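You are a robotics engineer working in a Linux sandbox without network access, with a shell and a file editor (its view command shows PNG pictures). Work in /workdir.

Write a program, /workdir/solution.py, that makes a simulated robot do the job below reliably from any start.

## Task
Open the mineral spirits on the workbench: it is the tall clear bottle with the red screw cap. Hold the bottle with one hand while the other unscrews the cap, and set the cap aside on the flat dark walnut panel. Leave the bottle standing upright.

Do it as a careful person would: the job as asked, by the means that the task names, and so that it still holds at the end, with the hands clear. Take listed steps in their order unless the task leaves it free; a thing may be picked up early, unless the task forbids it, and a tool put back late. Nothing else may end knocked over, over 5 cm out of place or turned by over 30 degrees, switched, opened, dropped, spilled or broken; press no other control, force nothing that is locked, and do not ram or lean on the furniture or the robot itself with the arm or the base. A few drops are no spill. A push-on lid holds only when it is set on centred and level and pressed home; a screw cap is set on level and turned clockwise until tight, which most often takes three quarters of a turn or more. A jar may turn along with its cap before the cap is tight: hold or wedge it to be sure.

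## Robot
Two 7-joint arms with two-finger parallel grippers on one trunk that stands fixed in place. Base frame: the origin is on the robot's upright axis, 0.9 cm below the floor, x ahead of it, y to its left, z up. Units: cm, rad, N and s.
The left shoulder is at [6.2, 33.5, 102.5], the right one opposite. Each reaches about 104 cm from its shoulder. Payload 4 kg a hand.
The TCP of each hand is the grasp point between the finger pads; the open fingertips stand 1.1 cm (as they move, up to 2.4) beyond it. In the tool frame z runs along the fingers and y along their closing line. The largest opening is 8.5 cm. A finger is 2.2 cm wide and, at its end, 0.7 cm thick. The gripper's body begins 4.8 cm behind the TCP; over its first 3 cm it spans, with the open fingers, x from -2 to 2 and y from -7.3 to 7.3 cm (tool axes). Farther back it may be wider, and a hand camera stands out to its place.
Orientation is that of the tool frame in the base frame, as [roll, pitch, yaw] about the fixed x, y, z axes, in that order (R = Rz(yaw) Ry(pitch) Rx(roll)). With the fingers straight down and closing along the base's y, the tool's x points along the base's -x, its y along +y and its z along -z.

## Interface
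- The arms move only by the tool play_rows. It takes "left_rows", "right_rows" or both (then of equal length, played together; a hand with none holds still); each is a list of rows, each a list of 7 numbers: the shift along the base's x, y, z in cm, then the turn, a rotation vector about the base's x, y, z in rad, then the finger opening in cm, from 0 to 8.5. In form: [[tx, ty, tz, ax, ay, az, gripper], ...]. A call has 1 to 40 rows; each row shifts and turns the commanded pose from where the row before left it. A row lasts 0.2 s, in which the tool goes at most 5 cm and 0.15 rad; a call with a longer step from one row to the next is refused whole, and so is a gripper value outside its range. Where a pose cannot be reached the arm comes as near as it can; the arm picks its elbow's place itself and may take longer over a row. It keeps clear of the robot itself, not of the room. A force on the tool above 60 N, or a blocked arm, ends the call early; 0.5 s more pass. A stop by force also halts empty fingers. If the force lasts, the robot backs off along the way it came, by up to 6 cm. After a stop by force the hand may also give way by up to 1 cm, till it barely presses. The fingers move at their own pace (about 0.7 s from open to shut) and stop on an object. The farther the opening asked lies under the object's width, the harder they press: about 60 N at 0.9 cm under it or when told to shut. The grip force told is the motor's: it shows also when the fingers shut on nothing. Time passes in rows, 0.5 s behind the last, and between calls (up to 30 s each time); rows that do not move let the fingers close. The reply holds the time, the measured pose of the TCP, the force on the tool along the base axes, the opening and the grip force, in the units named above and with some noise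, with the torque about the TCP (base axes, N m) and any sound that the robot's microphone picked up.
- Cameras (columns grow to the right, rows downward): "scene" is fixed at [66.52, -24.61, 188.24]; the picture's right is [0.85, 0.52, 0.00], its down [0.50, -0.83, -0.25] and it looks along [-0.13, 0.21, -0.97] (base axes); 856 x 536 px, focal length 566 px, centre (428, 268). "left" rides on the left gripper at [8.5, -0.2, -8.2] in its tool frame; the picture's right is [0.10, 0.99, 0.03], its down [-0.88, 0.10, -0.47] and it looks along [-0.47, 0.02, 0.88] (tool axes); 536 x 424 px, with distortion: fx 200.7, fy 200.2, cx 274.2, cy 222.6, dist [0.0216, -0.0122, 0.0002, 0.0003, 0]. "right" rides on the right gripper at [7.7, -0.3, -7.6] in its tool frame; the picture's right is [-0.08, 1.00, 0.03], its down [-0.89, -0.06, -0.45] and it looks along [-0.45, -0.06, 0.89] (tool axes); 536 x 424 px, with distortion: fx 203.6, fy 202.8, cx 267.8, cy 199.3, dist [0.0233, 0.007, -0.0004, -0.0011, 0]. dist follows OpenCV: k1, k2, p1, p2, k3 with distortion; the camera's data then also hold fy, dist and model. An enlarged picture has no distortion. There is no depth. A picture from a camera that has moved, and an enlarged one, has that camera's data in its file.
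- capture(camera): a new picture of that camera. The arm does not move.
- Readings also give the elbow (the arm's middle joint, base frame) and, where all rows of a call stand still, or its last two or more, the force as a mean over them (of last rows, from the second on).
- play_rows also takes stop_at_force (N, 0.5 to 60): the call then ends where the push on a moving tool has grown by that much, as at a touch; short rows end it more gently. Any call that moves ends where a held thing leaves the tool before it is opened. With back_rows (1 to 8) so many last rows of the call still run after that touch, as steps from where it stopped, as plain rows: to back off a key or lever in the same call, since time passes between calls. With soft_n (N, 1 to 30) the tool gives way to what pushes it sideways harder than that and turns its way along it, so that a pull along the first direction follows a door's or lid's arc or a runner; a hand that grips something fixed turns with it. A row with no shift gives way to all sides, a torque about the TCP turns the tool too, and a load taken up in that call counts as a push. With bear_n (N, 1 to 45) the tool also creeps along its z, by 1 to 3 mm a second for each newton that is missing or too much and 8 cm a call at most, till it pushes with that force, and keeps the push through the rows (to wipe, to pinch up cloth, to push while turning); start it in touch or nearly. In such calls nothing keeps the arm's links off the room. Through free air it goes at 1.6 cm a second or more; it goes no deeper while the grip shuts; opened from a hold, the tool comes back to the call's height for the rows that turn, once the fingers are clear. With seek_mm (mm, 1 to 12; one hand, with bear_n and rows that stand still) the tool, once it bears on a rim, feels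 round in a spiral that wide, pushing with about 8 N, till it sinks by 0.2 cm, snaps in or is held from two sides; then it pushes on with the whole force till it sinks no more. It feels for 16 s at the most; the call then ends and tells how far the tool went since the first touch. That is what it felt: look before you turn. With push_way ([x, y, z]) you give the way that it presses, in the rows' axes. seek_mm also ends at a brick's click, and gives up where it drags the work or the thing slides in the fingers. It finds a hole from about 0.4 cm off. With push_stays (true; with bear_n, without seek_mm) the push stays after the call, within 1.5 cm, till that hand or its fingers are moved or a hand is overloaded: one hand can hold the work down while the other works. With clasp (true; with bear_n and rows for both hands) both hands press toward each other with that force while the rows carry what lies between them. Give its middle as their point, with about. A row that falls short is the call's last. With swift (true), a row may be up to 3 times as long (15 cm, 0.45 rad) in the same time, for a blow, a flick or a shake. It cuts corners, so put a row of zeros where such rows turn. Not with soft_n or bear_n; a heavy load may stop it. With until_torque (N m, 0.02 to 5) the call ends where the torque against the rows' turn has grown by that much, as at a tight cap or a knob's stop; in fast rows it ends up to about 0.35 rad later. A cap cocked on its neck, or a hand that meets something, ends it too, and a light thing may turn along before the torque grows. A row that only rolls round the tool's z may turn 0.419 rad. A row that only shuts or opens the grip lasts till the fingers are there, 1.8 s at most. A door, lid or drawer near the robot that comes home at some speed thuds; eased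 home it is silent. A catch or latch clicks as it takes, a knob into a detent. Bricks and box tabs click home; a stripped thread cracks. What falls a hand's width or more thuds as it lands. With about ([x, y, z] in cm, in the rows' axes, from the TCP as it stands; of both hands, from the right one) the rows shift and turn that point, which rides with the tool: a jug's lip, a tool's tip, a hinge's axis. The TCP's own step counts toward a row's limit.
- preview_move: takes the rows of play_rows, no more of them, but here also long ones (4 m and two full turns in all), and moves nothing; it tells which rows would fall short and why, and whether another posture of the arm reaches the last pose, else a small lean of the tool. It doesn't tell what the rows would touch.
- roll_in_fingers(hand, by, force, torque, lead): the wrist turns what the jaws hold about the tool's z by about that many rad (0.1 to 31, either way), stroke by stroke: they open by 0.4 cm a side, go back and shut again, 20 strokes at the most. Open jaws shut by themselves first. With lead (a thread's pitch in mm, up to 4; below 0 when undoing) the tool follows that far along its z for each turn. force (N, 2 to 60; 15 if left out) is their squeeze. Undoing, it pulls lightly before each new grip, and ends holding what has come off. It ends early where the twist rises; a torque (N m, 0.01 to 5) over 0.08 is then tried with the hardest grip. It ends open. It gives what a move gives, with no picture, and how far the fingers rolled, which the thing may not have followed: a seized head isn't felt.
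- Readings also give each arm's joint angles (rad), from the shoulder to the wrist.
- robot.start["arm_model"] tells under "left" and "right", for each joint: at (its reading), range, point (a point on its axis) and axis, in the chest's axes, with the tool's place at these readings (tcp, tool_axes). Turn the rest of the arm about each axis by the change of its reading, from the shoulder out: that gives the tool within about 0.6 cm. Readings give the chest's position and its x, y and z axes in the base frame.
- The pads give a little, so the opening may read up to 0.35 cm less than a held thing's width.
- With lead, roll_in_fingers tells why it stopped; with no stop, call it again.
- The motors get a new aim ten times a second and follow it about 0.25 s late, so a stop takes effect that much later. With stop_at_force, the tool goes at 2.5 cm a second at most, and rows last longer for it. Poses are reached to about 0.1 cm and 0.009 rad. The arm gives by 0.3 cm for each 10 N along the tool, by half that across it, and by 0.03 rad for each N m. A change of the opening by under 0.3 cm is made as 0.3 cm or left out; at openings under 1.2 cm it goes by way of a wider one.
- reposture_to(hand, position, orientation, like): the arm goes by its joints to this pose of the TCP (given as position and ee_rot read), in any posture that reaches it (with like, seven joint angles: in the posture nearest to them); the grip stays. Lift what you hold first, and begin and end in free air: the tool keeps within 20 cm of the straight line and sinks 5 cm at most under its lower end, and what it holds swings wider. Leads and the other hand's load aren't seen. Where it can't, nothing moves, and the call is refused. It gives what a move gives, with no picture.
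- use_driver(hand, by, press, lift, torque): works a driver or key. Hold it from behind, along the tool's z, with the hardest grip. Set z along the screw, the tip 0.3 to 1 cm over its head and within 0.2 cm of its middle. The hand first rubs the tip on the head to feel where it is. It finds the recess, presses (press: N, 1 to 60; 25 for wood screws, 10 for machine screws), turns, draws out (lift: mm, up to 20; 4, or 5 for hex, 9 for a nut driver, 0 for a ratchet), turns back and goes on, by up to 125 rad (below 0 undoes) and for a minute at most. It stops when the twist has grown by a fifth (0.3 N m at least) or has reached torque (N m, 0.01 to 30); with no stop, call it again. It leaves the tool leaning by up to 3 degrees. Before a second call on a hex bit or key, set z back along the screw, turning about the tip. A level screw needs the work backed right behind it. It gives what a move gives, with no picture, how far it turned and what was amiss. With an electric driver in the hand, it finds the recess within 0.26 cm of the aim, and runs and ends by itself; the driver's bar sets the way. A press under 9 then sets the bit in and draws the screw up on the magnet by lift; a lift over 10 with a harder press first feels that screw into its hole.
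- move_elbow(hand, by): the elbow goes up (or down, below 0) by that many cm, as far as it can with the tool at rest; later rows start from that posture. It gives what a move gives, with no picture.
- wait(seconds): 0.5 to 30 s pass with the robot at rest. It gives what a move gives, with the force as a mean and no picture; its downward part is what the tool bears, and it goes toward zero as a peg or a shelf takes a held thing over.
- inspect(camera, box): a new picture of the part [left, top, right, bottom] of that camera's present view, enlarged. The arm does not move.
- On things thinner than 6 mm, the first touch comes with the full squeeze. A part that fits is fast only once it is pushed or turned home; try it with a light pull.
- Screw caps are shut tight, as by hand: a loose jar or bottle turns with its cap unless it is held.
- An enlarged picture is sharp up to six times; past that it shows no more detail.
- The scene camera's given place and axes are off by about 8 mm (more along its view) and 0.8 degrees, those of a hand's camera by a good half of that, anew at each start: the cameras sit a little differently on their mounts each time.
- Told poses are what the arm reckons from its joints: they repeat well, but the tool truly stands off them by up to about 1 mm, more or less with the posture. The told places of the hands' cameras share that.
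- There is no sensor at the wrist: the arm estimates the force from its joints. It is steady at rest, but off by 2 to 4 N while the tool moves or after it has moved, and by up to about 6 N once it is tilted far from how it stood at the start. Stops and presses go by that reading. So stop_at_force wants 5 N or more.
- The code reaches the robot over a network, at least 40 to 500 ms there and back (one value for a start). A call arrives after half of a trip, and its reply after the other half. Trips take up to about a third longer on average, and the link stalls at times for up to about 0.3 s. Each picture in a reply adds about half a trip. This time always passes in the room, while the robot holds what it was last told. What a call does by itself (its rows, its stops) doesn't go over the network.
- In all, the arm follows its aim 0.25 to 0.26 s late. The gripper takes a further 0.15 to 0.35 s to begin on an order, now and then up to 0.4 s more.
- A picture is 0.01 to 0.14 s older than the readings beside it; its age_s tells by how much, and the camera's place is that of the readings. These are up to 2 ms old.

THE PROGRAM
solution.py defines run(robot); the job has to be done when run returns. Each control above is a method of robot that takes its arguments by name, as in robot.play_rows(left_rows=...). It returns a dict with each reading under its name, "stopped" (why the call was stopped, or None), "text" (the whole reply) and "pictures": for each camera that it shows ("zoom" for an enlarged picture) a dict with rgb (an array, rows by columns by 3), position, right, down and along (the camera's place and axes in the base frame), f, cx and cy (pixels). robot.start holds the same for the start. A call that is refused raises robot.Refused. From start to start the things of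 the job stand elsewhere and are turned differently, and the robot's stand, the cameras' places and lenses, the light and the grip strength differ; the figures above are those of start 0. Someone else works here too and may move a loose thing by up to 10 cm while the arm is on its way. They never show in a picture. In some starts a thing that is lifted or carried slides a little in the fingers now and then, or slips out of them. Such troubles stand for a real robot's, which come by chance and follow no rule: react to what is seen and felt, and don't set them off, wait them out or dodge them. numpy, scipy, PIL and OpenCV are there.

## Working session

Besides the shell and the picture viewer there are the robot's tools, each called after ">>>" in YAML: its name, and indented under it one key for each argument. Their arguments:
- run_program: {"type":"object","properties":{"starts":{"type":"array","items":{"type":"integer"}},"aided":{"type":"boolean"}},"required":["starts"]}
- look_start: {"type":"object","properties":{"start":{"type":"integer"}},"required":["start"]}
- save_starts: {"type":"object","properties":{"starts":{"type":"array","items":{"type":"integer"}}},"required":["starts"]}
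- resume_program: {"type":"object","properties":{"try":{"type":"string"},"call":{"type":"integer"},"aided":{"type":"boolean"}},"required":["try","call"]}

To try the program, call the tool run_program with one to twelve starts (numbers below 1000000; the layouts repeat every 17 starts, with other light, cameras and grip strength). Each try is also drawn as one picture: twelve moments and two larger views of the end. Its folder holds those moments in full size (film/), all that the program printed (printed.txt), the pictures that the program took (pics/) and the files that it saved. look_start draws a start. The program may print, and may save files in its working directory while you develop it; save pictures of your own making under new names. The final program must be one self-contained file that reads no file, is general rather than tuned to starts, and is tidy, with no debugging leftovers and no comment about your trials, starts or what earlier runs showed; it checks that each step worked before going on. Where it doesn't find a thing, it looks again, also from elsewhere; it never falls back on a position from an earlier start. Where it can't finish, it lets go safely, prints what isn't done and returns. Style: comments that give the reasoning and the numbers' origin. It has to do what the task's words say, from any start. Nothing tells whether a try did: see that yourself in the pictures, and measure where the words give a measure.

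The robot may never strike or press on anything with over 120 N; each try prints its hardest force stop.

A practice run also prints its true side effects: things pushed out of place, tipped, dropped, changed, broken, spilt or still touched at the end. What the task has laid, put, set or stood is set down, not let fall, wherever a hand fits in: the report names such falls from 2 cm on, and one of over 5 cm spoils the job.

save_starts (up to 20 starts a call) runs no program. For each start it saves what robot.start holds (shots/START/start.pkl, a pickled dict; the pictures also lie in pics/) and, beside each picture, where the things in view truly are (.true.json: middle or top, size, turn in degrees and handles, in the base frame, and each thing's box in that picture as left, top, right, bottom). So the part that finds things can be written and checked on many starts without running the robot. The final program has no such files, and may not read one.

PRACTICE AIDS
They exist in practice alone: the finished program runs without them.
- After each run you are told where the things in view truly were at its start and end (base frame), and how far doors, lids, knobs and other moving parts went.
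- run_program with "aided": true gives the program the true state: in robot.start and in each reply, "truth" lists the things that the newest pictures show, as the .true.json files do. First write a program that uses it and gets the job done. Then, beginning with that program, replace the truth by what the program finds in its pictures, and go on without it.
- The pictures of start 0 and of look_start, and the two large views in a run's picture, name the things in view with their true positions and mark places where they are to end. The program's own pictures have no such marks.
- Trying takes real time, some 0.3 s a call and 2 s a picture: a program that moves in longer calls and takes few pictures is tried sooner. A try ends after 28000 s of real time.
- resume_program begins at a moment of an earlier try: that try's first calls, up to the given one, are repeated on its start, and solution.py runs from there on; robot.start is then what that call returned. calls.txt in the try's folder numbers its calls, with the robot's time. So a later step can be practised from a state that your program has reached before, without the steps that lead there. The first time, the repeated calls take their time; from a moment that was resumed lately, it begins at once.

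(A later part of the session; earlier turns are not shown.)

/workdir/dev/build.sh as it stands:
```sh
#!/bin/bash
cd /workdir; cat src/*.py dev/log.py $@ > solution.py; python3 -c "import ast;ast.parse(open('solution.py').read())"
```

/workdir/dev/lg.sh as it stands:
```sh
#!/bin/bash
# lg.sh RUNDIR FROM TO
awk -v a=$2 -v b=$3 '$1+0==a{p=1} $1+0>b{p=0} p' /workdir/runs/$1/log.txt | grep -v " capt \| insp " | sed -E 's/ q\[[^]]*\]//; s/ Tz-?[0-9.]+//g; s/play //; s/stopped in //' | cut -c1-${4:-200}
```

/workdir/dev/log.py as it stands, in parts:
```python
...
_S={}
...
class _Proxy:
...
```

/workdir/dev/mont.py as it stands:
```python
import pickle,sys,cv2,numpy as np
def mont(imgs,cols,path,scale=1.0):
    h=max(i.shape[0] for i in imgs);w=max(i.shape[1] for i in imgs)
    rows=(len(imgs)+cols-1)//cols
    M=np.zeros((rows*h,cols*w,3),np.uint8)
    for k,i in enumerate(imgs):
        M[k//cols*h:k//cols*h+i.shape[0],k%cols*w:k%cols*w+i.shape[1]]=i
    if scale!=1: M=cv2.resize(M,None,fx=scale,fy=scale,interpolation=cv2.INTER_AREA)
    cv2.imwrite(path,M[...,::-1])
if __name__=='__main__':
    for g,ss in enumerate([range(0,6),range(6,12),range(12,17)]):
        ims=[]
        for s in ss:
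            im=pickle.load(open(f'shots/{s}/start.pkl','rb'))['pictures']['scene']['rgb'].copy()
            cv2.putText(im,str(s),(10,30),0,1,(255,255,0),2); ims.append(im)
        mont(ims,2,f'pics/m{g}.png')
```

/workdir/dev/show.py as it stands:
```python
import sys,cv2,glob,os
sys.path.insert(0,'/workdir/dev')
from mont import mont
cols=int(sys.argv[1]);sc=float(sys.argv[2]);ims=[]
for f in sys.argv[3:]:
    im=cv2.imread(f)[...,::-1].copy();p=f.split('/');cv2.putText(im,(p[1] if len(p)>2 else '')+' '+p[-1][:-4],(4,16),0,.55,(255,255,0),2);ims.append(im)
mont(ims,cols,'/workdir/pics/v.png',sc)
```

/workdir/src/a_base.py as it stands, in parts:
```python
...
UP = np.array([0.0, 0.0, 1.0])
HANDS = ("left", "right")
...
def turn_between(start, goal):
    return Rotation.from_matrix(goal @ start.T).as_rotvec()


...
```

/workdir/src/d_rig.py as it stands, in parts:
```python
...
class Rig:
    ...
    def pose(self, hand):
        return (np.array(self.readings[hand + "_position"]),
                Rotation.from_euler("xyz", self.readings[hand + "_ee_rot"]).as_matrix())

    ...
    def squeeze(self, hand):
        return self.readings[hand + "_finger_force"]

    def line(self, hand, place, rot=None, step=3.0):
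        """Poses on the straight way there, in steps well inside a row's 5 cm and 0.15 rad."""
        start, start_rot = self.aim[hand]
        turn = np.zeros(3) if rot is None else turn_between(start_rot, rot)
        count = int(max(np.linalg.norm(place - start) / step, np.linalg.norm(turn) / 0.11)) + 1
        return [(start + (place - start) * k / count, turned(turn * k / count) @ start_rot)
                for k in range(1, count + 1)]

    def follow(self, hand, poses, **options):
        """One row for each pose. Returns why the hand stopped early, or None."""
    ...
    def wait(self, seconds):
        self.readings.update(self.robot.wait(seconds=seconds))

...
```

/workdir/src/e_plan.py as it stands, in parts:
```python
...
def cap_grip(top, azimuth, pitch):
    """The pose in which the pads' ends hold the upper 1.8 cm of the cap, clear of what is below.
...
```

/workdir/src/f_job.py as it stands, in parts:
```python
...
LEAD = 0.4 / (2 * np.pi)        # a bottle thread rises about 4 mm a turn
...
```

```bash
cd /workdir && ls runs/033_start113 runs/033_start113/film | tr '\n' ' '; sed -n 75,81p runs/033_start113/calls.txt; grep -E "^(75|77|78|80|81) " runs/033_start113/log.txt | cut -c1-190; ls runs/033_start113/pics | grep right.png | tr '\n' ' '; python3 dev/show.py 3 0.75 $(ls runs/033_start113/pics/*right.png | sed -n '13,15p')
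```

```text
runs/033_start113: calls.txt film film.png log.txt pics printed.txt solution.py wall046.png wall048.png wall052.png wall054.png wall058.png wall060.png wall064.png wall066.png wall070.png wall072.png wall076.png wall079.png wall086.png wall088.png wall092.png wall094.png wall098.png wall100.png wall104.png wall106.png  runs/033_start113/film: 00_0s.png 01_18s.png 02_31s.png 03_51s.png 04_70s.png 05_86s.png 06_106s.png 07_127s.png 08_151s.png 09_180s.png 10_201s.png 11_215s.png 75 127.1 s play_rows
76 127.3 s capture
77 130.6 s play_rows
78 131.7 s play_rows
79 132.0 s capture
80 134.3 s play_rows
81 135.2 s play_rows
75 127.1 play left n1 p[94.82 -0.22 115.02] q[0.0 1.2 -0.9 0.5 -0.1 0.5 0.9] |l F[6 0 1] Tz-0.43 o3.51/81 |r F[1 3 -1] Tz-0.12 o6.98/8 min[96.0 -1.4 102.0] y145 t0 lid[96.0 -1.4 114.0] y83 t
77 130.6 play left n9 p[93.93 -2.03 115.18] q[0.7 1.1 0.9 0.6 -0.2 0.5 -0.7] |l F[3 -1 1] Tz0.01 o3.51/81 |r F[2 2 1] Tz0.34 o7.06/10 min[95.1 -2.2 102.0] y-175 t2 lid[95.5 -2.1 114.1] y126 
78 131.7 play left n1 p[94.06 -2.09 115.17] q[0.7 1.1 1.0 0.6 -0.2 0.5 -0.7] |l F[-5 -4 2] Tz-0.51 o3.51/81 |r F[11 4 1] Tz1.04 o6.98/9 min[95.3 -2.2 102.0] y-174 t2 lid[95.7 -2.2 114.1] y12
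80 134.3 play left n1 p[93.99 -2.14 115.19] q[0.7 1.1 1.0 0.6 -0.2 0.5 -0.7] |l F[3 -2 1] Tz0.25 o5.77/0 |r F[1 3 0] Tz0.09 o6.98/10 min[95.2 -2.2 102.0] y-175 t2 lid[95.6 -2.1 114.0] y126 t
81 135.2 play left n1 p[94.95 -0.75 114.83] q[0.7 1.1 1.0 0.5 -0.2 0.5 -0.7] |l F[3 -4 2] Tz0.23 o5.81/2 |r F[4 5 -1] Tz0.16 o6.98/8 min[95.3 -2.1 102.1] y-175 t2 lid[95.7 -1.9 114.1] y126 t
000_right.png 008_right.png 013_right.png 057_right.png 059_right.png 065_right.png 067_right.png 072_right.png 074_right.png 080_right.png 082_right.png 087_right.png 090_right.png 095_right.png 098_right.png 107_right.png 109_right.png 114_right.png 116_right.png 121_right.png 123_right.png 128_right.png 130_right.png 137_right.png 151_right.png 
```

View /workdir/pics/v.png

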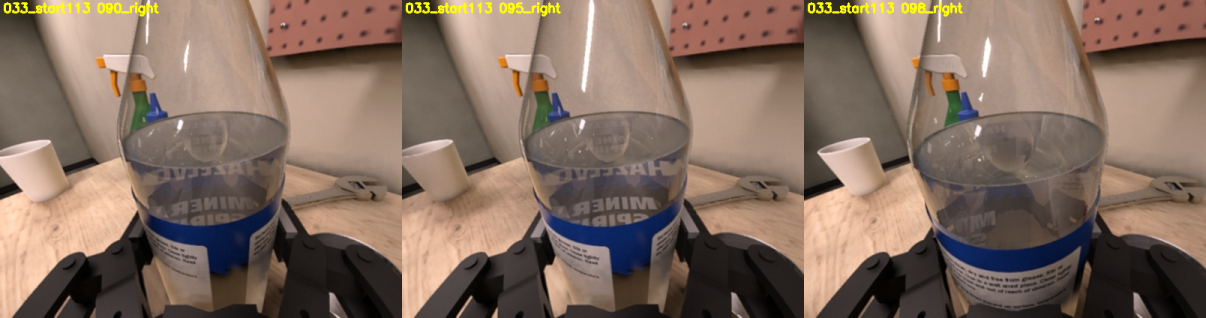

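View /workdir/runs/033_start113/film.png

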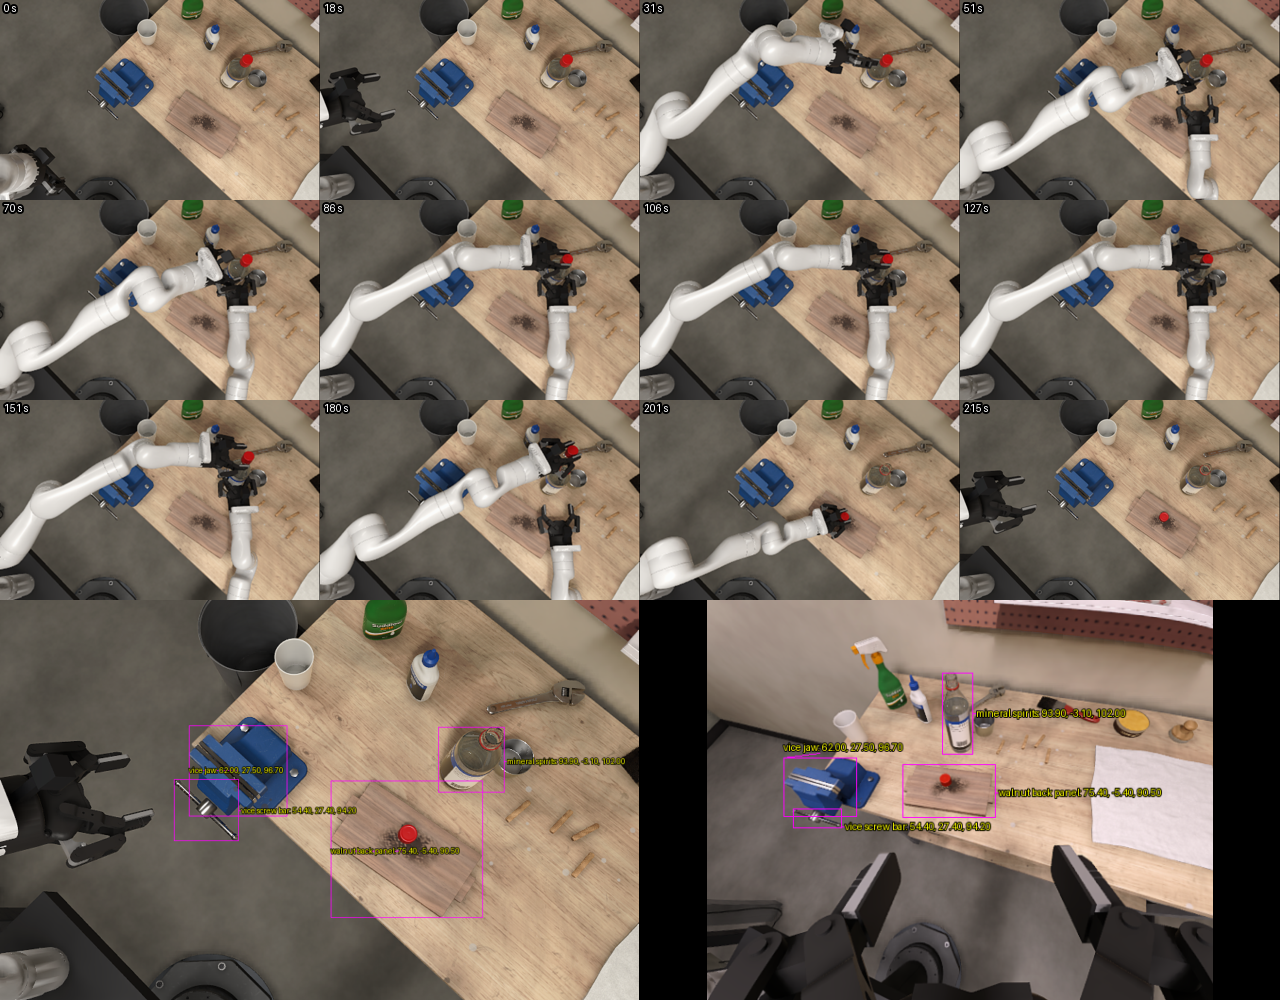

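```bash
cd /workdir && cat > dev/p_stroke.py <<'E'

def run(robot):
    _S['f']=open('log.txt','w');_S['n']=0
    r=robot.wait(seconds=.5)
    class R(Rig):
        def __init__(s):
            s.robot=_Proxy(robot);s.readings=dict(r);s.aim={h:s.pose(h) for h in HANDS};s.asked={'left':1.9,'right':6.9}
    rig=R();top=np.array([96.05,-1.3,114.84])
    def grip(t): return cap_grip(top+UP*LEAD*(4+t),-.76+t,.25)
    def show(tag,goal,t0):
        T={x['name']:x for x in rig.readings['truth']};b=T['mineral spirits'];l=T['lid']
        print(tag,round(rig.readings['clock']-t0,1),np.round(rig.pose('left')[0]-goal[0],2),np.round(turn_between(goal[1],rig.pose('left')[1]),3),b['centre'],b['yaw'],b['tilt'],l['yaw'],l['centre'][2],np.round(rig.readings['left_joint angles'],2)[[0,2,3]],rig.squeeze('right'))
    for n in (9,9,9,20,20,20):
        for a,b in ((0,.8),(.8,0)):
            t0=rig.readings['clock'];P=[grip(t) for t in np.linspace(a,b,n+1)[1:]];w=rig.follow('left',P);show(f'{n} {w}',P[-1],t0)
    for t in np.arange(.1,.81,.1):
        t0=rig.readings['clock'];w=rig.follow('left',[grip(t)]);show(f'one {w}',grip(t),t0)
E
dev/build.sh dev/p_stroke.py; dev/lg.sh 031_start105 38 44
```

```text
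38 76.8 right n1 p[90.21 5.61 102.86] |l F[-2 2 1] o8.52/0 |r F[0 -5 0] o7.12/12 min[90.2 5.7 103.5] y-86 t0 lid[90.2 5.8 115.2] y-86 t0
## check [0.04 0.07 0.00] 0.01
## held 0.85
## plan 0.50 -0.76 0.14
40 80.3 left n5 p[89.46 6.41 120.63] |l F[0 1 1] o5.84/0 |r F[3 -3 0] o7.20/4 min[90.2 5.7 103.5] y-85 t0 lid[90.2 5.7 115.2] y-85 t0 STOP row 5 (right hand): the held thing left the tool; the command
41 81.5 left n1 p[89.33 6.43 120.68] |l F[-1 1 1] o5.84/0 |r F[2 -4 1] o7.20/5 min[90.2 5.7 103.5] y-85 t0 lid[90.2 5.7 115.2] y-85 t0
42 83.4 left n5 p[89.35 6.39 116.60] |l F[-1 1 2] o5.84/0 |r F[2 -3 0] o7.20/5 min[90.2 5.7 103.5] y-85 t0 lid[90.2 5.7 115.2] y-85 t0
43 85.2 left n1 p[89.36 6.44 116.67] |l F[-1 1 2] o3.52/29 |r F[1 -4 1] o7.20/5 min[90.2 5.7 103.5] y-85 t0 lid[90.2 5.7 115.2] y-85 t0
## pic 1
```

>>> resume_program:
  try: "033_start113"
  call: 76
  aided: true

```text
start 113: the program ran to its end; ended at 186 s after 24 calls; force stops 0; side effects: white spirit is still touched; white spirit/cap is still touched; picture: runs/034_start113/film.png
truly, at the start (base frame, cm): mineral spirits middle [96.0, -1.4, 102.0], turned 144.0 degrees; walnut back panel middle [75.4, -5.4, 90.5], turned 8.0 degrees; vice screw bar middle [54.4, 27.4, 94.2], turned to -0.0 degrees (shut 0.0, open 200.0); vice jaw middle [62.0, 27.5, 96.7], slid to -0.0 (shut 0.0, open 8.2)
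truly, at the end (base frame, cm): mineral spirits middle [95.3, -1.6, 102.1], turned -173.0 degrees; walnut back panel middle [75.4, -5.4, 90.5], turned 8.0 degrees; lid middle [96.1, -1.3, 114.2], turned 130.0 degrees; dowel tin middle [102.5, -9.0, 91.9], turned -1.0 degrees; glue bottle middle [102.5, 14.8, 98.0], turned -113.0 degrees; dowel pin middle [96.2, -16.9, 90.0], turned 82.0 degrees; adjustable wrench middle [116.8, -4.9, 90.2], turned -35.0 degrees; dowel pin middle [100.4, -24.4, 90.0], turned 87.0 degrees; left workbench drawer middle [80.9, -2.3, 77.0], slid to 0.0 (shut 0.0, open 39.5); dowel pin middle [101.9, -29.1, 90.0], turned 71.0 degrees; water spray bottle middle [106.6, 29.7, 101.0], turned -38.0 degrees; dowel pin middle [96.5, -32.8, 90.0], turned 90.0 degrees; water spray bottle trigger middle [104.1, 31.7, 108.0], turned to -0.0 degrees (shut 0.0, open 20.0); brush cup middle [86.9, 34.9, 94.3], turned 34.0 degrees; paint brush middle [118.1, -36.1, 90.3], turned 77.0 degrees; vice jaw middle [62.0, 27.5, 96.7], slid to -0.0 (shut 0.0, open 8.2)
truly, parts that move: vice screw bar turns from 0 (shut) to 200 (open) degrees: -0 at the start, -0 to -0 on the way, -0 at the end; vice jaw slides from 0 (shut) to 82 (open) mm: -0 at the start, -0 to -0 on the way, -0 at the end; water spray bottle trigger turns from 0 (shut) to 20 (open) degrees: -0 at the start, -0 to -0 on the way, -0 at the end; left workbench drawer slides from 0 (shut) to 395 (open) mm: 0 at the start, 0 to 0 on the way, 0 at the end
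9 None 5.8 [-0.38 -0.77  0.23] [-0.014  0.016 -0.031] [95.2, -2.4, 102.1] -173.0 3 128.0 114.1 [0.74 0.95 0.53] 8.1
9 None 2.7 [-0.37 -0.67  0.14] [-0.024  0.011 -0.006] [95.3, -2.2, 102.0] -175.0 2 83.0 114.0 [ 0.02 -0.91  0.5 ] 7.5
9 None 3.0 [-0.04 -0.18  0.33] [-0.001 -0.009 -0.001] [95.3, -2.0, 102.1] -176.0 5 129.0 114.2 [0.75 1.   0.52] 6.5
9 None 2.7 [-0.29 -0.53  0.19] [-0.024  0.005 -0.001] [95.4, -2.1, 102.0] -176.0 2 84.0 114.0 [ 0.02 -0.9   0.5 ] 6.4
9 None 2.8 [-0.05 -0.1   0.32] [-0.007 -0.008 -0.002] [95.3, -1.9, 102.1] -177.0 4 130.0 114.2 [0.75 1.02 0.52] 5.7
9 None 2.7 [-0.2  -0.5   0.15] [-0.029 -0.003 -0.005] [95.4, -2.1, 102.1] -177.0 2 84.0 114.0 [ 0.01 -0.93  0.51] 6.3
20 None 4.7 [-0.06 -0.18  0.28] [-0.002 -0.007 -0.003] [95.4, -1.9, 102.1] -178.0 3 129.0 114.1 [0.77 1.17 0.52] 5.8
20 None 4.8 [-0.13 -0.5   0.18] [-0.032 -0.    -0.003] [95.4, -2.1, 102.1] -178.0 3 84.0 114.0 [ 0.02 -0.87  0.51] 6.7
20 None 4.8 [-0.   -0.12  0.18] [-0.004 -0.009 -0.005] [95.4, -1.9, 102.1] -178.0 4 129.0 114.1 [0.77 1.17 0.52] 6.4
20 None 4.8 [-0.05 -0.23  0.26] [-0.012 -0.009  0.003] [95.4, -1.9, 102.1] -178.0 3 84.0 114.2 [ 0.02 -0.86  0.5 ] 6.6
20 None 6.0 [ 0.02 -0.37  0.14] [-0.012 -0.008 -0.021] [95.3, -2.0, 102.1] -172.0 4 128.0 114.1 [0.78 1.18 0.55] 8.9
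20 None 4.7 [-0.17 -0.61  0.08] [-0.033  0.004 -0.   ] [95.4, -1.8, 102.1] -173.0 3 83.0 114.0 [ 0.03 -0.8   0.5 ] 8.4
one None 0.9 [-0.15 -0.6   0.07] [-0.033  0.003 -0.005] [95.4, -1.8, 102.1] -173.0 3 89.0 114.0 [ 0.05 -0.71  0.64] 8.0
one None 0.9 [-0.14 -0.51  0.08] [-0.032  0.001 -0.002] [95.4, -1.8, 102.1] -173.0 3 95.0 114.0 [ 0.11 -0.54  0.73] 7.9
one None 1.0 [-0.12 -0.43  0.12] [-0.033  0.001  0.002] [95.4, -1.7, 102.1] -173.0 3 101.0 114.0 [ 0.23 -0.28  0.79] 7.3
one None 1.1 [-0.07 -0.39  0.12] [-0.036 -0.001 -0.002] [95.4, -1.7, 102.1] -173.0 3 107.0 114.0 [0.38 0.04 0.81] 7.5
one None 1.0 [-0.07 -0.36  0.14] [-0.034 -0.003  0.   ] [95.4, -1.7, 102.1] -173.0 3 113.0 114.1 [0.56 0.41 0.8 ] 7.4
one None 1.0 [-0.05 -0.39  0.15] [-0.033 -0.004 -0.003] [95.4, -1.7, 102.1] -173.0 3 118.0 114.1 [0.67 0.68 0.76] 7.8
one None 1.1 [-0.02 -0.    0.27] [ 0.001 -0.    -0.002] [95.3, -1.6, 102.1] -173.0 4 124.0 114.2 [0.74 0.93 0.66] 9.0
one None 1.0 [0.03 0.02 0.25] [-0. -0. -0.] [95.3, -1.6, 102.1] -173.0 4 130.0 114.2 [0.75 1.1  0.5 ] 8.5
```

```bash
cd /workdir && python3 - <<'E'
s=open('dev/p_stroke.py').read()
s=s[:s.index('    for n in (9')]
s=s.replace("np.round(rig.readings['left_joint angles'],2)[[0,2,3]]","'rel',(l['yaw']-b['yaw'])%360,np.round(rig.readings['left_ft_force']),round(rig.readings['left_torque'][2],2)")
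open('dev/p_head.py','w').write(s)
open('dev/p_stroke.py','w').write(s+'''    p0,r0=rig.aim['left'];off=p0-grip(0)[0]
    def go(t,z):
        t0=rig.readings['clock'];g=(grip(t)[0]+off+z*UP,grip(t)[1]);w=rig.follow('left',rig.line('left',*g,step=.2));show(f'{t} {z} {w}',g,t0)
    go(0,0);go(0,.2);go(0,.5);go(0,0);go(.1,0);go(.2,0);go(.2,.2);go(.2,.5);go(.3,.5);go(.3,1.)
''')
E
dev/build.sh dev/p_stroke.py
```

```text
(no output)
```

>>> resume_program:
  try: "033_start113"
  call: 76
  aided: true

```text
start 113: the program ran to its end; ended at 142 s after 12 calls; force stops 0; side effects: white spirit is still touched; white spirit/cap is still touched; picture: runs/035_start113/film.png
truly, at the start (base frame, cm): mineral spirits middle [96.0, -1.4, 102.0], turned 144.0 degrees; walnut back panel middle [75.4, -5.4, 90.5], turned 8.0 degrees; vice screw bar middle [54.4, 27.4, 94.2], turned to -0.0 degrees (shut 0.0, open 200.0); vice jaw middle [62.0, 27.5, 96.7], slid to -0.0 (shut 0.0, open 8.2)
truly, at the end (base frame, cm): mineral spirits middle [95.7, -1.4, 102.0], turned 152.0 degrees; walnut back panel middle [75.4, -5.4, 90.5], turned 8.0 degrees; lid middle [96.0, -1.4, 115.0], turned 101.0 degrees; dowel tin middle [102.5, -9.0, 91.9], turned -1.0 degrees; glue bottle middle [102.5, 14.8, 98.0], turned -113.0 degrees; dowel pin middle [96.2, -16.9, 90.0], turned 82.0 degrees; adjustable wrench middle [116.8, -4.9, 90.2], turned -35.0 degrees; dowel pin middle [100.4, -24.4, 90.0], turned 87.0 degrees; stubby screwdriver middle [116.6, -16.0, 122.6], turned 89.0 degrees; dowel pin middle [101.9, -29.1, 90.0], turned 71.0 degrees; water spray bottle middle [106.6, 29.7, 101.0], turned -38.0 degrees; dowel pin middle [96.5, -32.8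, 90.0], turned 90.0 degrees; large combination wrench middle [122.0, -21.5, 121.6], turned 92.0 degrees; water spray bottle trigger middle [104.1, 31.7, 108.0], turned to -0.0 degrees (shut 0.0, open 20.0); brush cup middle [86.9, 34.9, 94.3], turned 34.0 degrees; paint brush middle [118.1, -36.1, 90.3], turned 77.0 degrees
truly, parts that move: vice screw bar turns from 0 (shut) to 200 (open) degrees: -0 at the start, -0 to -0 on the way, -0 at the end; vice jaw slides from 0 (shut) to 82 (open) mm: -0 at the start, -0 to -0 on the way, -0 at the end; water spray bottle trigger turns from 0 (shut) to 20 (open) degrees: -0 at the start, -0 to -0 on the way, -0 at the end
0 0 None 0.9 [0. 0. 0.] [ 0.001 -0.001 -0.005] [96.0, -1.4, 102.0] 145.0 0 83.0 114.0 rel 298.0 [ 6. -0.  1.] -0.41 8.5
0 0.2 None 1.1 [ 0.02 -0.01 -0.2 ] [ 0.002  0.001 -0.005] [96.0, -1.4, 102.0] 145.0 0 83.0 114.0 rel 298.0 [ 6. -0. -2.] -0.43 8.7
0 0.5 None 1.1 [-0.01 -0.06  0.03] [ 0.001 -0.002 -0.007] [96.0, -1.4, 102.0] 146.0 0 83.0 114.5 rel 297.0 [ 5. -0.  1.] -0.43 8.1
0 0 None 1.5 [ 0.01  0.01 -0.01] [-0.002  0.002 -0.006] [96.0, -1.4, 102.0] 147.0 0 84.0 114.0 rel 297.0 [4. 0. 2.] -0.4 7.7
0.1 0 None 1.1 [-0.07 -0.07  0.04] [-0.002  0.001 -0.02 ] [95.9, -1.4, 102.0] 148.0 1 88.0 114.0 rel 300.0 [ 4. -1.  1.] -0.78 7.7
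0.2 0 None 2.4 [-0.22 -0.22  0.06] [ 0.001  0.007 -0.021] [95.7, -1.5, 102.0] 154.0 1 94.0 114.0 rel 300.0 [ 1. -1.  0.] -0.86 9.0
0.2 0.2 None 1.1 [-0.19 -0.24 -0.13] [-0.001  0.009 -0.021] [95.7, -1.5, 102.0] 154.0 1 94.0 114.0 rel 300.0 [ 1. -2. -1.] -0.79 9.1
0.2 0.5 None 1.2 [-0.16 -0.33 -0.41] [-0.001  0.011 -0.019] [95.7, -1.5, 102.0] 153.0 1 94.0 114.0 rel 301.0 [ 2. -2. -3.] -0.75 8.6
0.3 0.5 None 1.1 [-0.    0.01  0.06] [ 0.003 -0.004  0.002] [95.7, -1.3, 102.0] 152.0 1 101.0 114.5 rel 309.0 [ 5. -2.  1.] -0.04 9.0
0.3 1.0 None 1.3 [ 0.03 -0.06  0.01] [ 0.004 -0.002  0.002] [95.7, -1.4, 102.0] 152.0 1 101.0 115.0 rel 309.0 [ 5. -2. -0.] -0.17 9.5
```

```bash
cd /workdir && cat dev/build.sh && wc -l src/*.py && cat src/a_base.py src/d_rig.py
```

```text
#!/bin/bash
cd /workdir; cat src/*.py dev/log.py $@ > solution.py; python3 -c "import ast;ast.parse(open('solution.py').read())"
  107 src/a_base.py
  182 src/b_see.py
  106 src/c_bench.py
  106 src/d_rig.py
  143 src/e_plan.py
  330 src/f_job.py
  974 total
import contextlib
import itertools
import re

import cv2
import numpy as np
from scipy import ndimage
from scipy.optimize import least_squares
from scipy.spatial import cKDTree
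from scipy.spatial.transform import Rotation

UP = np.array([0.0, 0.0, 1.0])
HANDS = ("left", "right")
SIDE = {"left": 1.0, "right": -1.0}
WIDE = 8.5          # the gripper's largest opening
CAP_RADIUS, CAP_HEIGHT = 1.75, 2.2      # usual for a litre bottle; first guesses only
CELL = 0.5          # of plans of the bench: about two pixels of a hand's camera


class Failed(Exception):
    """A step did not work, and trying it again will not help."""


class NotThere(Failed):
    """A thing is not where it was expected: look again and plan anew."""


# ------------------------------------------------------------------ geometry

def unit(v):
    return v / np.linalg.norm(v, axis=-1, keepdims=True)


def apart(a, b):
    """Distance as seen from above."""
    return np.linalg.norm((a - b)[..., :2], axis=-1)


def turned(rotvec):
    return cv2.Rodrigues(np.asarray(rotvec, float))[0]


def turn_between(start, goal):
    return Rotation.from_matrix(goal @ start.T).as_rotvec()


def heading(azimuth):
    return np.array([np.cos(azimuth), np.sin(azimuth), 0.0])


def hand_axes(azimuth, pitch, roll=0.0):
    """Tool axes: fingers toward `azimuth` and `pitch` below level, camera on top."""
    z = heading(azimuth) * np.cos(pitch) - UP * np.sin(pitch)
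    y = heading(azimuth - np.pi / 2)
    return np.c_[np.cross(y, z), y, z] @ turned(UP * roll)


class Arm:
    """Kinematics of one arm, from the model in robot.start."""

    # Elbow up and all rolling joints mid-range: the camera is then on top.
    EASY = np.array([0.4, 0.3, 0.0, 1.7, 0.0, 0.0, 0.0])

    def __init__(self, start, hand):
        model = start["arm_model"][hand]
        axes, origin = np.array(start["chest axes"]), np.array(start["chest position"])
        self.at, self.range = np.array(model["at"]), np.array(model["range"])
        self.points = np.array(model["point"]) @ axes + origin
        self.axes = unit(np.array(model["axis"]) @ axes)
        self.tcp = np.array(model["tcp"]) @ axes + origin
        self.tool = (np.array(model["tool_axes"]) @ axes).T
        shoulder, elbow, wrist = self.points[[1, 3, 5]]
        self.shoulder = np.r_[self.points[0, :2], shoulder[2]]
        self.length = np.linalg.norm(elbow - shoulder) + np.linalg.norm(wrist - elbow)
        self.hand_length = np.linalg.norm(self.tcp - wrist)

    def forward(self, joints):
        rot, shift, points, axes = np.eye(3), np.zeros(3), [], []
        for point, axis, angle in zip(self.points, self.axes, joints - self.at):
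            points.append(rot @ point + shift)
            axes.append(rot @ axis)
            step = turned(axes[-1] * angle)
            rot, shift = step @ rot, step @ (shift - points[-1]) + points[-1]
        return rot @ self.tcp + shift, rot @ self.tool, np.array(points), np.array(axes)

    def posture(self, place, rot):
        """Joint angles near EASY for this pose, by damped least squares."""
        joints = self.EASY.copy()
        for _ in range(60):
            tcp, tool, points, axes = self.forward(joints)
            miss = np.r_[(place - tcp) / self.hand_length, turn_between(tool, rot)]
            if np.linalg.norm(miss) < 1e-3:
                break
            jac = np.c_[np.cross(axes, tcp - points) / self.hand_length, axes].T
            step = jac.T @ np.linalg.solve(jac @ jac.T + 0.003 * np.eye(6), miss)
            joints = np.clip(joints + step * min(1.0, 0.3 / np.abs(step).max()), *self.range.T)
        return joints

    def azimuth_to(self, place):
        return np.arctan2(place[1] - self.shoulder[1], place[0] - self.shoulder[0])

    def reaches(self, place, rot):
        """Whether the elbow stays off both its ends (fully bent, the wrist is 24 cm out)."""
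        span = np.linalg.norm(place - rot[:, 2] * self.hand_length - self.shoulder)
        return 28.0 < span < self.length - 0.8




# -------------------------------------------------------------------- motion

class Rig:
    """Absolute moves on top of the robot's relative rows, and its cameras."""

    def __init__(self, robot):
        self.robot = robot
        self.readings = dict(robot.start)
        self.arm = {hand: Arm(robot.start, hand) for hand in HANDS}
        self.first_pose = {hand: self.pose(hand) for hand in HANDS}
        # Rows add to the commanded pose, not to the measured one, so it is tracked here.
        self.aim = dict(self.first_pose)
        self.asked = {hand: WIDE for hand in HANDS}
        # Error of each camera on its bracket (shift and turn, in its own axes).
        self.mount = {camera: np.zeros(6) for camera in HANDS + ("scene",)}

    def pose(self, hand):
        return (np.array(self.readings[hand + "_position"]),
                Rotation.from_euler("xyz", self.readings[hand + "_ee_rot"]).as_matrix())

    def opening(self, hand):
        return self.readings[hand + "_opening"]

    def squeeze(self, hand):
        return self.readings[hand + "_finger_force"]

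    def line(self, hand, place, rot=None, step=3.0):
        """Poses on the straight way there, in steps well inside a row's 5 cm and 0.15 rad."""
        start, start_rot = self.aim[hand]
        turn = np.zeros(3) if rot is None else turn_between(start_rot, rot)
        count = int(max(np.linalg.norm(place - start) / step, np.linalg.norm(turn) / 0.11)) + 1
        return [(start + (place - start) * k / count, turned(turn * k / count) @ start_rot)
                for k in range(1, count + 1)]

    def follow(self, hand, poses, **options):
        """One row for each pose. Returns why the hand stopped early, or None."""
        while poses:
            poses, rows = self.line(hand, *poses[0]) + poses[1:], []
            for place, rot in poses[:40]:
                before, self.aim[hand] = self.aim[hand], (place, rot)
                rows.append([*place - before[0], *turn_between(before[1], rot), self.asked[hand]])
            reply = self.robot.play_rows(**{hand + "_rows": np.array(rows).tolist()}, **options)
            self.readings.update(reply)
            why, done = reply["stopped"], len(rows)
            if why or "out of reach" in reply["text"]:
                self.aim = {each: self.pose(each) for each in HANDS}
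                # A loss in the other hand ends the call too; the job sees to that hand itself.
                loss = re.search(rf"row (\d+) \((?!{hand})\w+ hand\): the held thing left", str(why))
                if not loss:
                    return why or "out of reach"
                done = int(loss[1]) - 1
            poses = poses[done:]
        return None

    def move(self, hand, place, rot=None, step=3.0):
        """A move through free air, which has to arrive."""
        why = self.follow(hand, self.line(hand, place, rot, step))
        if why and np.linalg.norm(self.pose(hand)[0] - place) > 1.0:
            raise Failed(f"the {hand} hand did not get there: {why}")

    def feel(self, hand, shift):
        """A slow move that ends at a touch, twice the force reading's noise. Returns whether it did."""
        way = self.line(hand, self.aim[hand][0] + shift, step=0.25)
        return "force" in str(self.follow(hand, way, stop_at_force=8.0))

    def fingers(self, hand, opening):
        self.asked[hand] = min(opening, WIDE)
        pose = self.aim[hand]
        if self.follow(hand, [pose]):       # a wall that gives way can pass for a loss
            self.follow(hand, [pose])

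    def wait(self, seconds):
        self.readings.update(self.robot.wait(seconds=seconds))

    def travel(self, hand, place, rot):
        """A long way through free air: by the joints into the easy posture, else straight."""
        for higher in (0.0, 1.0, 2.0):
            goal = place + higher * UP
            with contextlib.suppress(self.robot.Refused):
                self.readings.update(self.robot.reposture_to(
                    hand=hand, position=goal.tolist(),
                    orientation=Rotation.from_matrix(rot).as_euler("xyz").tolist(),
                    like=self.arm[hand].posture(goal, rot).tolist()))
                self.aim[hand] = self.pose(hand)
                if not self.readings["stopped"]:
                    return
        self.move(hand, place, rot)

    def view(self, camera):
        return View(self.robot.capture(camera=camera)["pictures"][camera], self.mount[camera])

    def views(self):
        return [self.view(camera) for camera in self.mount]

    def close_up(self, hand, point):
        """An enlarged picture round `point` from this hand's camera."""
        # The camera rides with the tool, so the first picture tells the pixel.
        (place, rot), (first_place, first_rot) = self.pose(hand), self.first_pose[hand]
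        first = View(self.robot.start["pictures"][hand])
        half = np.array([57, 45])       # enlarges 4.7 times, under the 6 that stay sharp
        pixel = np.clip(first.project(first_place + first_rot @ rot.T @ (point - place)),
                        half, first.size - half).astype(int)
        reply = self.robot.inspect(camera=hand, box=np.r_[pixel - half, pixel + half].tolist())
        return View(reply["pictures"]["zoom"], self.mount[hand])
```

```bash
cd /workdir && cat src/f_job.py
```

```text
# ------------------------------------------------------------------- the job

HOLDER, TURNER = "right", "left"
# Where a hand waits with its camera on the bench: ahead, outward, height, turn inward.
# The second one is well aside, out of the other arm's way.
LOOKOUTS = ((50.0, 24.0, 136.0, 0.35), (48.0, 42.0, 134.0, 0.35), (56.0, 17.0, 137.0, 0.0))
# Once its seal is broken the thin bottle dents at about 20 N, and the fingers can
# overshoot as they close. One step of them adds up to 8 N, so they stop at 5.
HOLD_FORCE = 5.0
FINGER_STEP = 0.32      # just over the least change that the gripper makes
ROUND_CAP = 5.8         # an opening that leaves 1 cm on each side of the cap
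LEAD = 0.4 / (2 * np.pi)        # a bottle thread rises about 4 mm a turn
THREAD = 5.2            # rad: a cap takes three quarters of a turn or more


class Job:
    """The steps of the job, and what has been found out about the bench."""

    def __init__(self, rig):
        self.rig = rig
        self.top = None         # middle of the cap's top, as it sat on the bottle
        self.radius = CAP_RADIUS
        self.width = None       # the opening of fingers shut on the cap
        self.bench = self.panel = self.others = None
        self.other_reds = []    # red things that are not the cap
        self.stand_off = None   # the holding hand's way out, while it is at the bottle

    def park(self, hand, lookout=LOOKOUTS[0]):
        """Raises the hand over all that stands on the bench, and takes it to a lookout."""
        rig = self.rig
        if rig.aim[hand][0][2] < CLEAR:
            rig.follow(hand, rig.line(hand, *above(rig.arm[hand], *rig.aim[hand])))
        goal = np.array(lookout[:3]) * [1, SIDE[hand], 1]
        if np.linalg.norm(rig.aim[hand][0] - goal) > 3.0:
            rig.travel(hand, goal, hand_axes(-lookout[3] * SIDE[hand], 0.7))

    def overview(self, lookout):
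        for hand in HANDS:
            self.park(hand, lookout)
        return self.rig.views()

    def map_others(self, views, cap):
        """Notes what stands on the bench besides bottle, cap and panel."""
        points = clutter(views, self.bench, self.top[2])
        self.others = cKDTree(points[(apart(points, self.top) > 7.0) & (apart(points, cap) > 4.0)
                                     & (self.panel.outside(points) > 2.0)])

    def survey(self, lookout):
        views = self.overview(lookout)
        reds = red_caps(views)
        # A bottle's height over a workbench, and where both hands reach.
        caps = [red for red in reds if 45 < red[0] < 110 and abs(red[1]) < 45 and 95 < red[2] < 130]
        if not caps:
            raise NotThere("no red cap is in sight")
        self.top = caps[0]
        self.other_reds = [red for red in reds if red is not self.top]
        self.bench = bench_height(views, self.top)
        self.panel = find_panel(views, self.bench)
        if not self.panel:
            raise NotThere("the walnut panel is not in sight")
        self.map_others(views, self.top)
        LOG("survey", self.top, self.bench, self.other_reds)

    def sight(self, hand, top):
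        view = self.rig.close_up(hand, top - 0.5 * UP)
        planes = outline_planes(view, top - UP * CAP_HEIGHT / 2)
        if planes is None:
            raise NotThere("the cap is not where it was")
        return view, planes

    def measure_cap(self, hand, top, azimuth, pitch, looks):
        """Top and radius of the cap near `top`, from close-ups at these (turn, roll) pairs.

        The rolls show how the camera really sits on its bracket, so that is fitted too.
        """
        rig = self.rig

        def look(turn, roll, distance):
            for lower in np.arange(0.0, pitch, 0.05):       # a flatter hand reaches farther
                pose = look_pose(top, azimuth + turn, pitch - lower, roll, distance)
                if rig.arm[hand].reaches(*pose):
                    break
            rig.move(hand, *pose)

        look(0.0, 0.0, 16.0)        # still clear of a thing that was moved meanwhile
        near = [red for red in red_caps(rig.views()) if np.linalg.norm(red - top) < 3.5]
        if not near:
            raise NotThere("the cap is not where it was")
        top, sights = near[0], []
        for turn, roll in looks:
            look(turn, roll, 10.0)
            sights.append(self.sight(hand, top))
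        top, radius, mount, error = fit_cap(sights, top, self.radius,
                                            [2, 2, 2, 0.5] + [0.45] * 3 + [0.008] * 3)
        LOG("fit", top, top - near[0], radius, error)
        if error > 0.15:
            raise NotThere("the close-ups of the cap do not agree")
        rig.mount[hand] = rig.mount[hand] + mount
        return top, radius

    def check_cap(self, allowed):
        """The cap's place by one more close-up, which must lie within `allowed` of the last."""
        top, _, _, error = fit_cap([self.sight(TURNER, self.top)], self.top, self.radius,
                                   [2, 2] + [1e-4] * 8)
        LOG("check", top - self.top, error)
        if error > 0.15 or apart(top, self.top) > allowed:
            raise NotThere("the bottle has moved")
        return top

    def squeeze_bottle(self, force):
        """Closes the holding hand step by step, till it presses with at least this force."""
        rig = self.rig
        while rig.squeeze(HOLDER) < force:
            if rig.asked[HOLDER] < 5.0:
                raise NotThere("the fingers did not meet the bottle")
            rig.fingers(HOLDER, rig.asked[HOLDER] - FINGER_STEP)
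            rig.wait(1.0)       # the force takes a moment to settle

    def bottle_wall(self):
        """The label between the holding fingers, unrolled, without the bands that run all round."""
        place, rot = self.rig.pose(HOLDER)
        radius = self.rig.opening(HOLDER) / 2
        angle, height = np.meshgrid(np.arange(-3, 3, 0.1) / radius, np.arange(-3.5, 3, 0.1))
        wall = place + np.dstack([height, radius * np.sin(angle), -radius * np.cos(angle)]) @ rot.T
        view = self.rig.view(HOLDER)
        strip = view.sample(view.log_colour()[..., 0], wall)
        LOG("wall", IM=view.sample(view.rgb, wall))
        return strip - strip.mean(1, keepdims=True)

    def grip_bottle(self):
        """Comes down beside the bottle and in round it, while the other hand watches the cap."""
        rig = self.rig
        place, azimuth = plan_hold(rig.arm[HOLDER], self.top, self.bench, self.others)
        rot = hand_axes(azimuth, 0.05)
        stand_off = place - STAND_OFF * heading(azimuth)
        rig.travel(HOLDER, np.r_[stand_off[:2], self.top[2] + 8.0], rot)
        for back in (STAND_OFF, 9.5, 6.5, 0.0):
            self.check_cap(0.3)
            self.stand_off = stand_off
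            rig.move(HOLDER, place - back * heading(azimuth), rot, step=2.0 if back else 0.7)
        self.check_cap(0.5)
        self.squeeze_bottle(HOLD_FORCE)
        self.top = self.check_cap(0.8)
        LOG("held", azimuth)

    def hold_bottle(self):
        looks = ((-0.35, 0.9), (-0.35, -0.9), (0.35, -0.9), (0.35, 0.9), (0.0, 0.0))
        for lookout in LOOKOUTS * 2:
            try:
                self.survey(lookout)
                azimuth = self.rig.arm[TURNER].azimuth_to(self.top)
                self.top, self.radius = self.measure_cap(TURNER, self.top, azimuth, 0.6, looks)
                self.grip_bottle()
                return
            except NotThere as why:
                print(f"Looking again: {why}.")
                self.leave_bottle()
        raise Failed("the things were not found")

    def holds_cap(self, hand):
        return self.rig.squeeze(hand) > 3.0 and 1.5 < self.rig.opening(hand) < 2 * self.radius + 0.8

    def unscrew(self):
        """Stroke by stroke, anticlockwise from above, till the cap can be lifted off."""
        rig, undone, force = self.rig, 0.0, 0.6 * HOLD_FORCE
        holder = rig.aim[HOLDER][1][:, 2]
        pitch, first, last = plan_strokes(rig.arm[TURNER], self.top,
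                                          np.arctan2(holder[1], holder[0]) - 0.6, self.others)
        LOG("plan", pitch, first, last)
        turns = np.linspace(0.0, last - first, int((last - first) / 0.1) + 2)

        def grip(turn, risen):
            return cap_grip(self.top + UP * LEAD * min(risen, THREAD), first + turn, pitch)

        rig.asked[TURNER] = ROUND_CAP
        place, rot = grip(0.0, 0.0)
        rig.move(TURNER, place + 4.0 * UP, rot)
        for _ in range(int(3 * THREAD / turns[-1])):
            rig.move(TURNER, *grip(0.0, undone), step=1.0)
            self.squeeze_bottle(force)
            rig.fingers(TURNER, 2 * self.radius - 1.3)      # the full force
            if not self.holds_cap(TURNER):
                raise Failed("the fingers did not close on the cap")
            self.width, wall = rig.opening(TURNER), self.bottle_wall()
            why = rig.follow(TURNER, [grip(turn, undone + turn) for turn in turns[1:]])
            if why:
                raise Failed(f"the cap did not turn: {why}")
            if alike(wall, self.bottle_wall()):
                undone += turns[-1]
            else:
                print("The bottle turned with its cap: holding it harder.")
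                force = min(rig.squeeze(HOLDER) + 3.0, 3 * HOLD_FORCE)
            rig.fingers(TURNER, ROUND_CAP)
            if undone > THREAD and self.lift_cap(hand_axes((first + last) / 2, pitch)):
                return
        raise Failed("the cap does not come off")

    def pinch_cap(self, hand):
        """Half the full force: enough for a few grams, and it doesn't shoot a sliding cap away."""
        self.rig.fingers(hand, self.width - 0.4)

    def lift_cap(self, rot):
        """Takes the cap deep between the pads and lifts it, unless the bottle comes along."""
        rig = self.rig
        place = self.top + UP * LEAD * THREAD
        rig.move(TURNER, place, rot, step=0.5)
        self.pinch_cap(TURNER)
        wall = self.bottle_wall()
        if self.holds_cap(TURNER) and not rig.feel(TURNER, 4.0 * UP) and alike(wall, self.bottle_wall()):
            return True
        rig.move(TURNER, place, step=0.3)
        rig.fingers(TURNER, ROUND_CAP)
        return False

    def leave_bottle(self):
        rig = self.rig
        if self.stand_off is not None:
            rig.fingers(HOLDER, WIDE)
            rig.move(HOLDER, self.stand_off, step=0.8)
            self.stand_off = None
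            LOG("let go")
            self.park(HOLDER, LOOKOUTS[1])

    def set_down(self, hand, depth):
        """Lowers the cap till it rests, and lets it go."""
        rig = self.rig
        hover = rig.aim[hand][0]
        # The force reading can jump in free air, so only a touch that repeats counts.
        level = np.inf
        for _ in range(6):
            if not rig.feel(hand, hover - depth * UP - rig.aim[hand][0]):
                if self.holds_cap(hand):
                    raise Failed("the cap found nothing to rest on")
                break
            before, level = level, rig.aim[hand][0][2]
            LOG("touch", level)
            if before - level < 0.5:
                break
        rig.fingers(hand, ROUND_CAP + 0.7)
        rig.move(hand, hover, step=1.5)

    def carry_cap(self, hand):
        """Takes the cap to the panel and sets it down. Returns whether it stayed in the fingers."""
        rig = self.rig
        goals = [(self.panel.point(share) + (1.0 + CAP_HEIGHT + HOVER) * UP, 5.0 * abs(share))
                 for share in (0.0, -0.3, 0.3, -0.6, 0.6)]
        why = rig.follow(hand, plan_carry(rig.arm[hand], rig.aim[hand], goals,
                                          bottle_shell(self.top, self.bench), self.others))
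        LOG("carried", why)
        if not self.holds_cap(hand):
            return False
        if why and self.panel.outside(rig.aim[hand][0]) > -3.0:
            raise Failed(f"the cap did not get to the panel: {why}")
        self.set_down(hand, 2 * HOVER)
        return True

    def find_loose_cap(self):
        for lookout in LOOKOUTS:
            views = self.overview(lookout)
            caps = [red for red in red_caps(views) if abs(red[2] - self.bench - 3.0) < 7.0
                    and all(apart(red, other) > 3.0 for other in self.other_reds)]
            LOG("loose", caps)
            if caps:
                self.panel = find_panel(views, self.bench, self.panel) or self.panel
                self.map_others(views, caps[0])
                return caps[0]
        raise Failed("the cap is not in sight on the bench")

    def pick_cap(self, top):
        """Takes up the cap where it fell. Returns the hand that did."""
        rig = self.rig
        hand, azimuth, pitch = plan_pick(rig.arm, top, self.panel.middle + HOVER * UP,
                                         bottle_shell(self.top, self.bench), self.others)
        LOG("pick", hand, azimuth, pitch)
        self.park(HOLDER if hand == TURNER else TURNER, LOOKOUTS[1])
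        rig.fingers(hand, WIDE)
        steep = max(pitch, 0.6)     # for looking, so that the rolled fingers clear the bench
        rig.move(hand, *above(rig.arm[hand], *look_pose(top, azimuth, steep, distance=16.0)))
        top, _ = self.measure_cap(hand, top, azimuth, steep, ((0.0, 0.7), (0.0, -0.7), (0.0, 0.0)))
        rig.asked[hand] = ROUND_CAP
        place, rot = cap_grip(top, azimuth, pitch)
        rig.move(hand, place + 3.0 * UP, rot)
        if rig.feel(hand, -3.0 * UP):
            rig.move(hand, rig.aim[hand][0] + 0.7 * UP)     # the fingers lengthen as they close
        self.pinch_cap(hand)
        rig.follow(hand, rig.line(hand, place + (HOVER + 2.0) * UP, step=1.0))
        return hand

    def put_cap_aside(self):
        hand = TURNER
        self.panel = find_panel(self.rig.views(), self.bench, self.panel) or self.panel
        for _ in range(6):
            laid = self.holds_cap(hand) and self.carry_cap(hand)
            self.park(hand)
            top = self.find_loose_cap()
            LOG("edge", self.panel.outside(top))
            if laid and self.panel.outside(top) < -self.radius:
                return
            print("The cap is not set down on the panel yet: taking it up again.")
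            with contextlib.suppress(NotThere):
                hand = self.pick_cap(top)
        raise Failed("the cap does not stay in the fingers")

    def let_go(self):
        """Ends safely: sets a held cap down where it is, frees the bottle and clears the bench."""
        troubles = contextlib.suppress(Failed, self.rig.robot.Refused)
        for hand in HANDS:
            with troubles:
                if self.holds_cap(hand):
                    self.set_down(hand, 35.0)
        with troubles:
            self.leave_bottle()
            for hand in HANDS:
                self.park(hand)


def run(robot):
    job = Job(Rig(robot))
    steps = [("hold the bottle", job.hold_bottle), ("unscrew the cap", job.unscrew),
             ("let go of the bottle", job.leave_bottle), ("set the cap on the panel", job.put_cap_aside)]
    for index, (_, step) in enumerate(steps):
        try:
            step()
        except (Failed, robot.Refused) as why:
            print(f"Stopped, as {why}. Not done:", ", ".join(name for name, _ in steps[index:]))
            job.let_go()
            return
    print("Done: the bottle is open and its cap lies on the walnut panel.")
```

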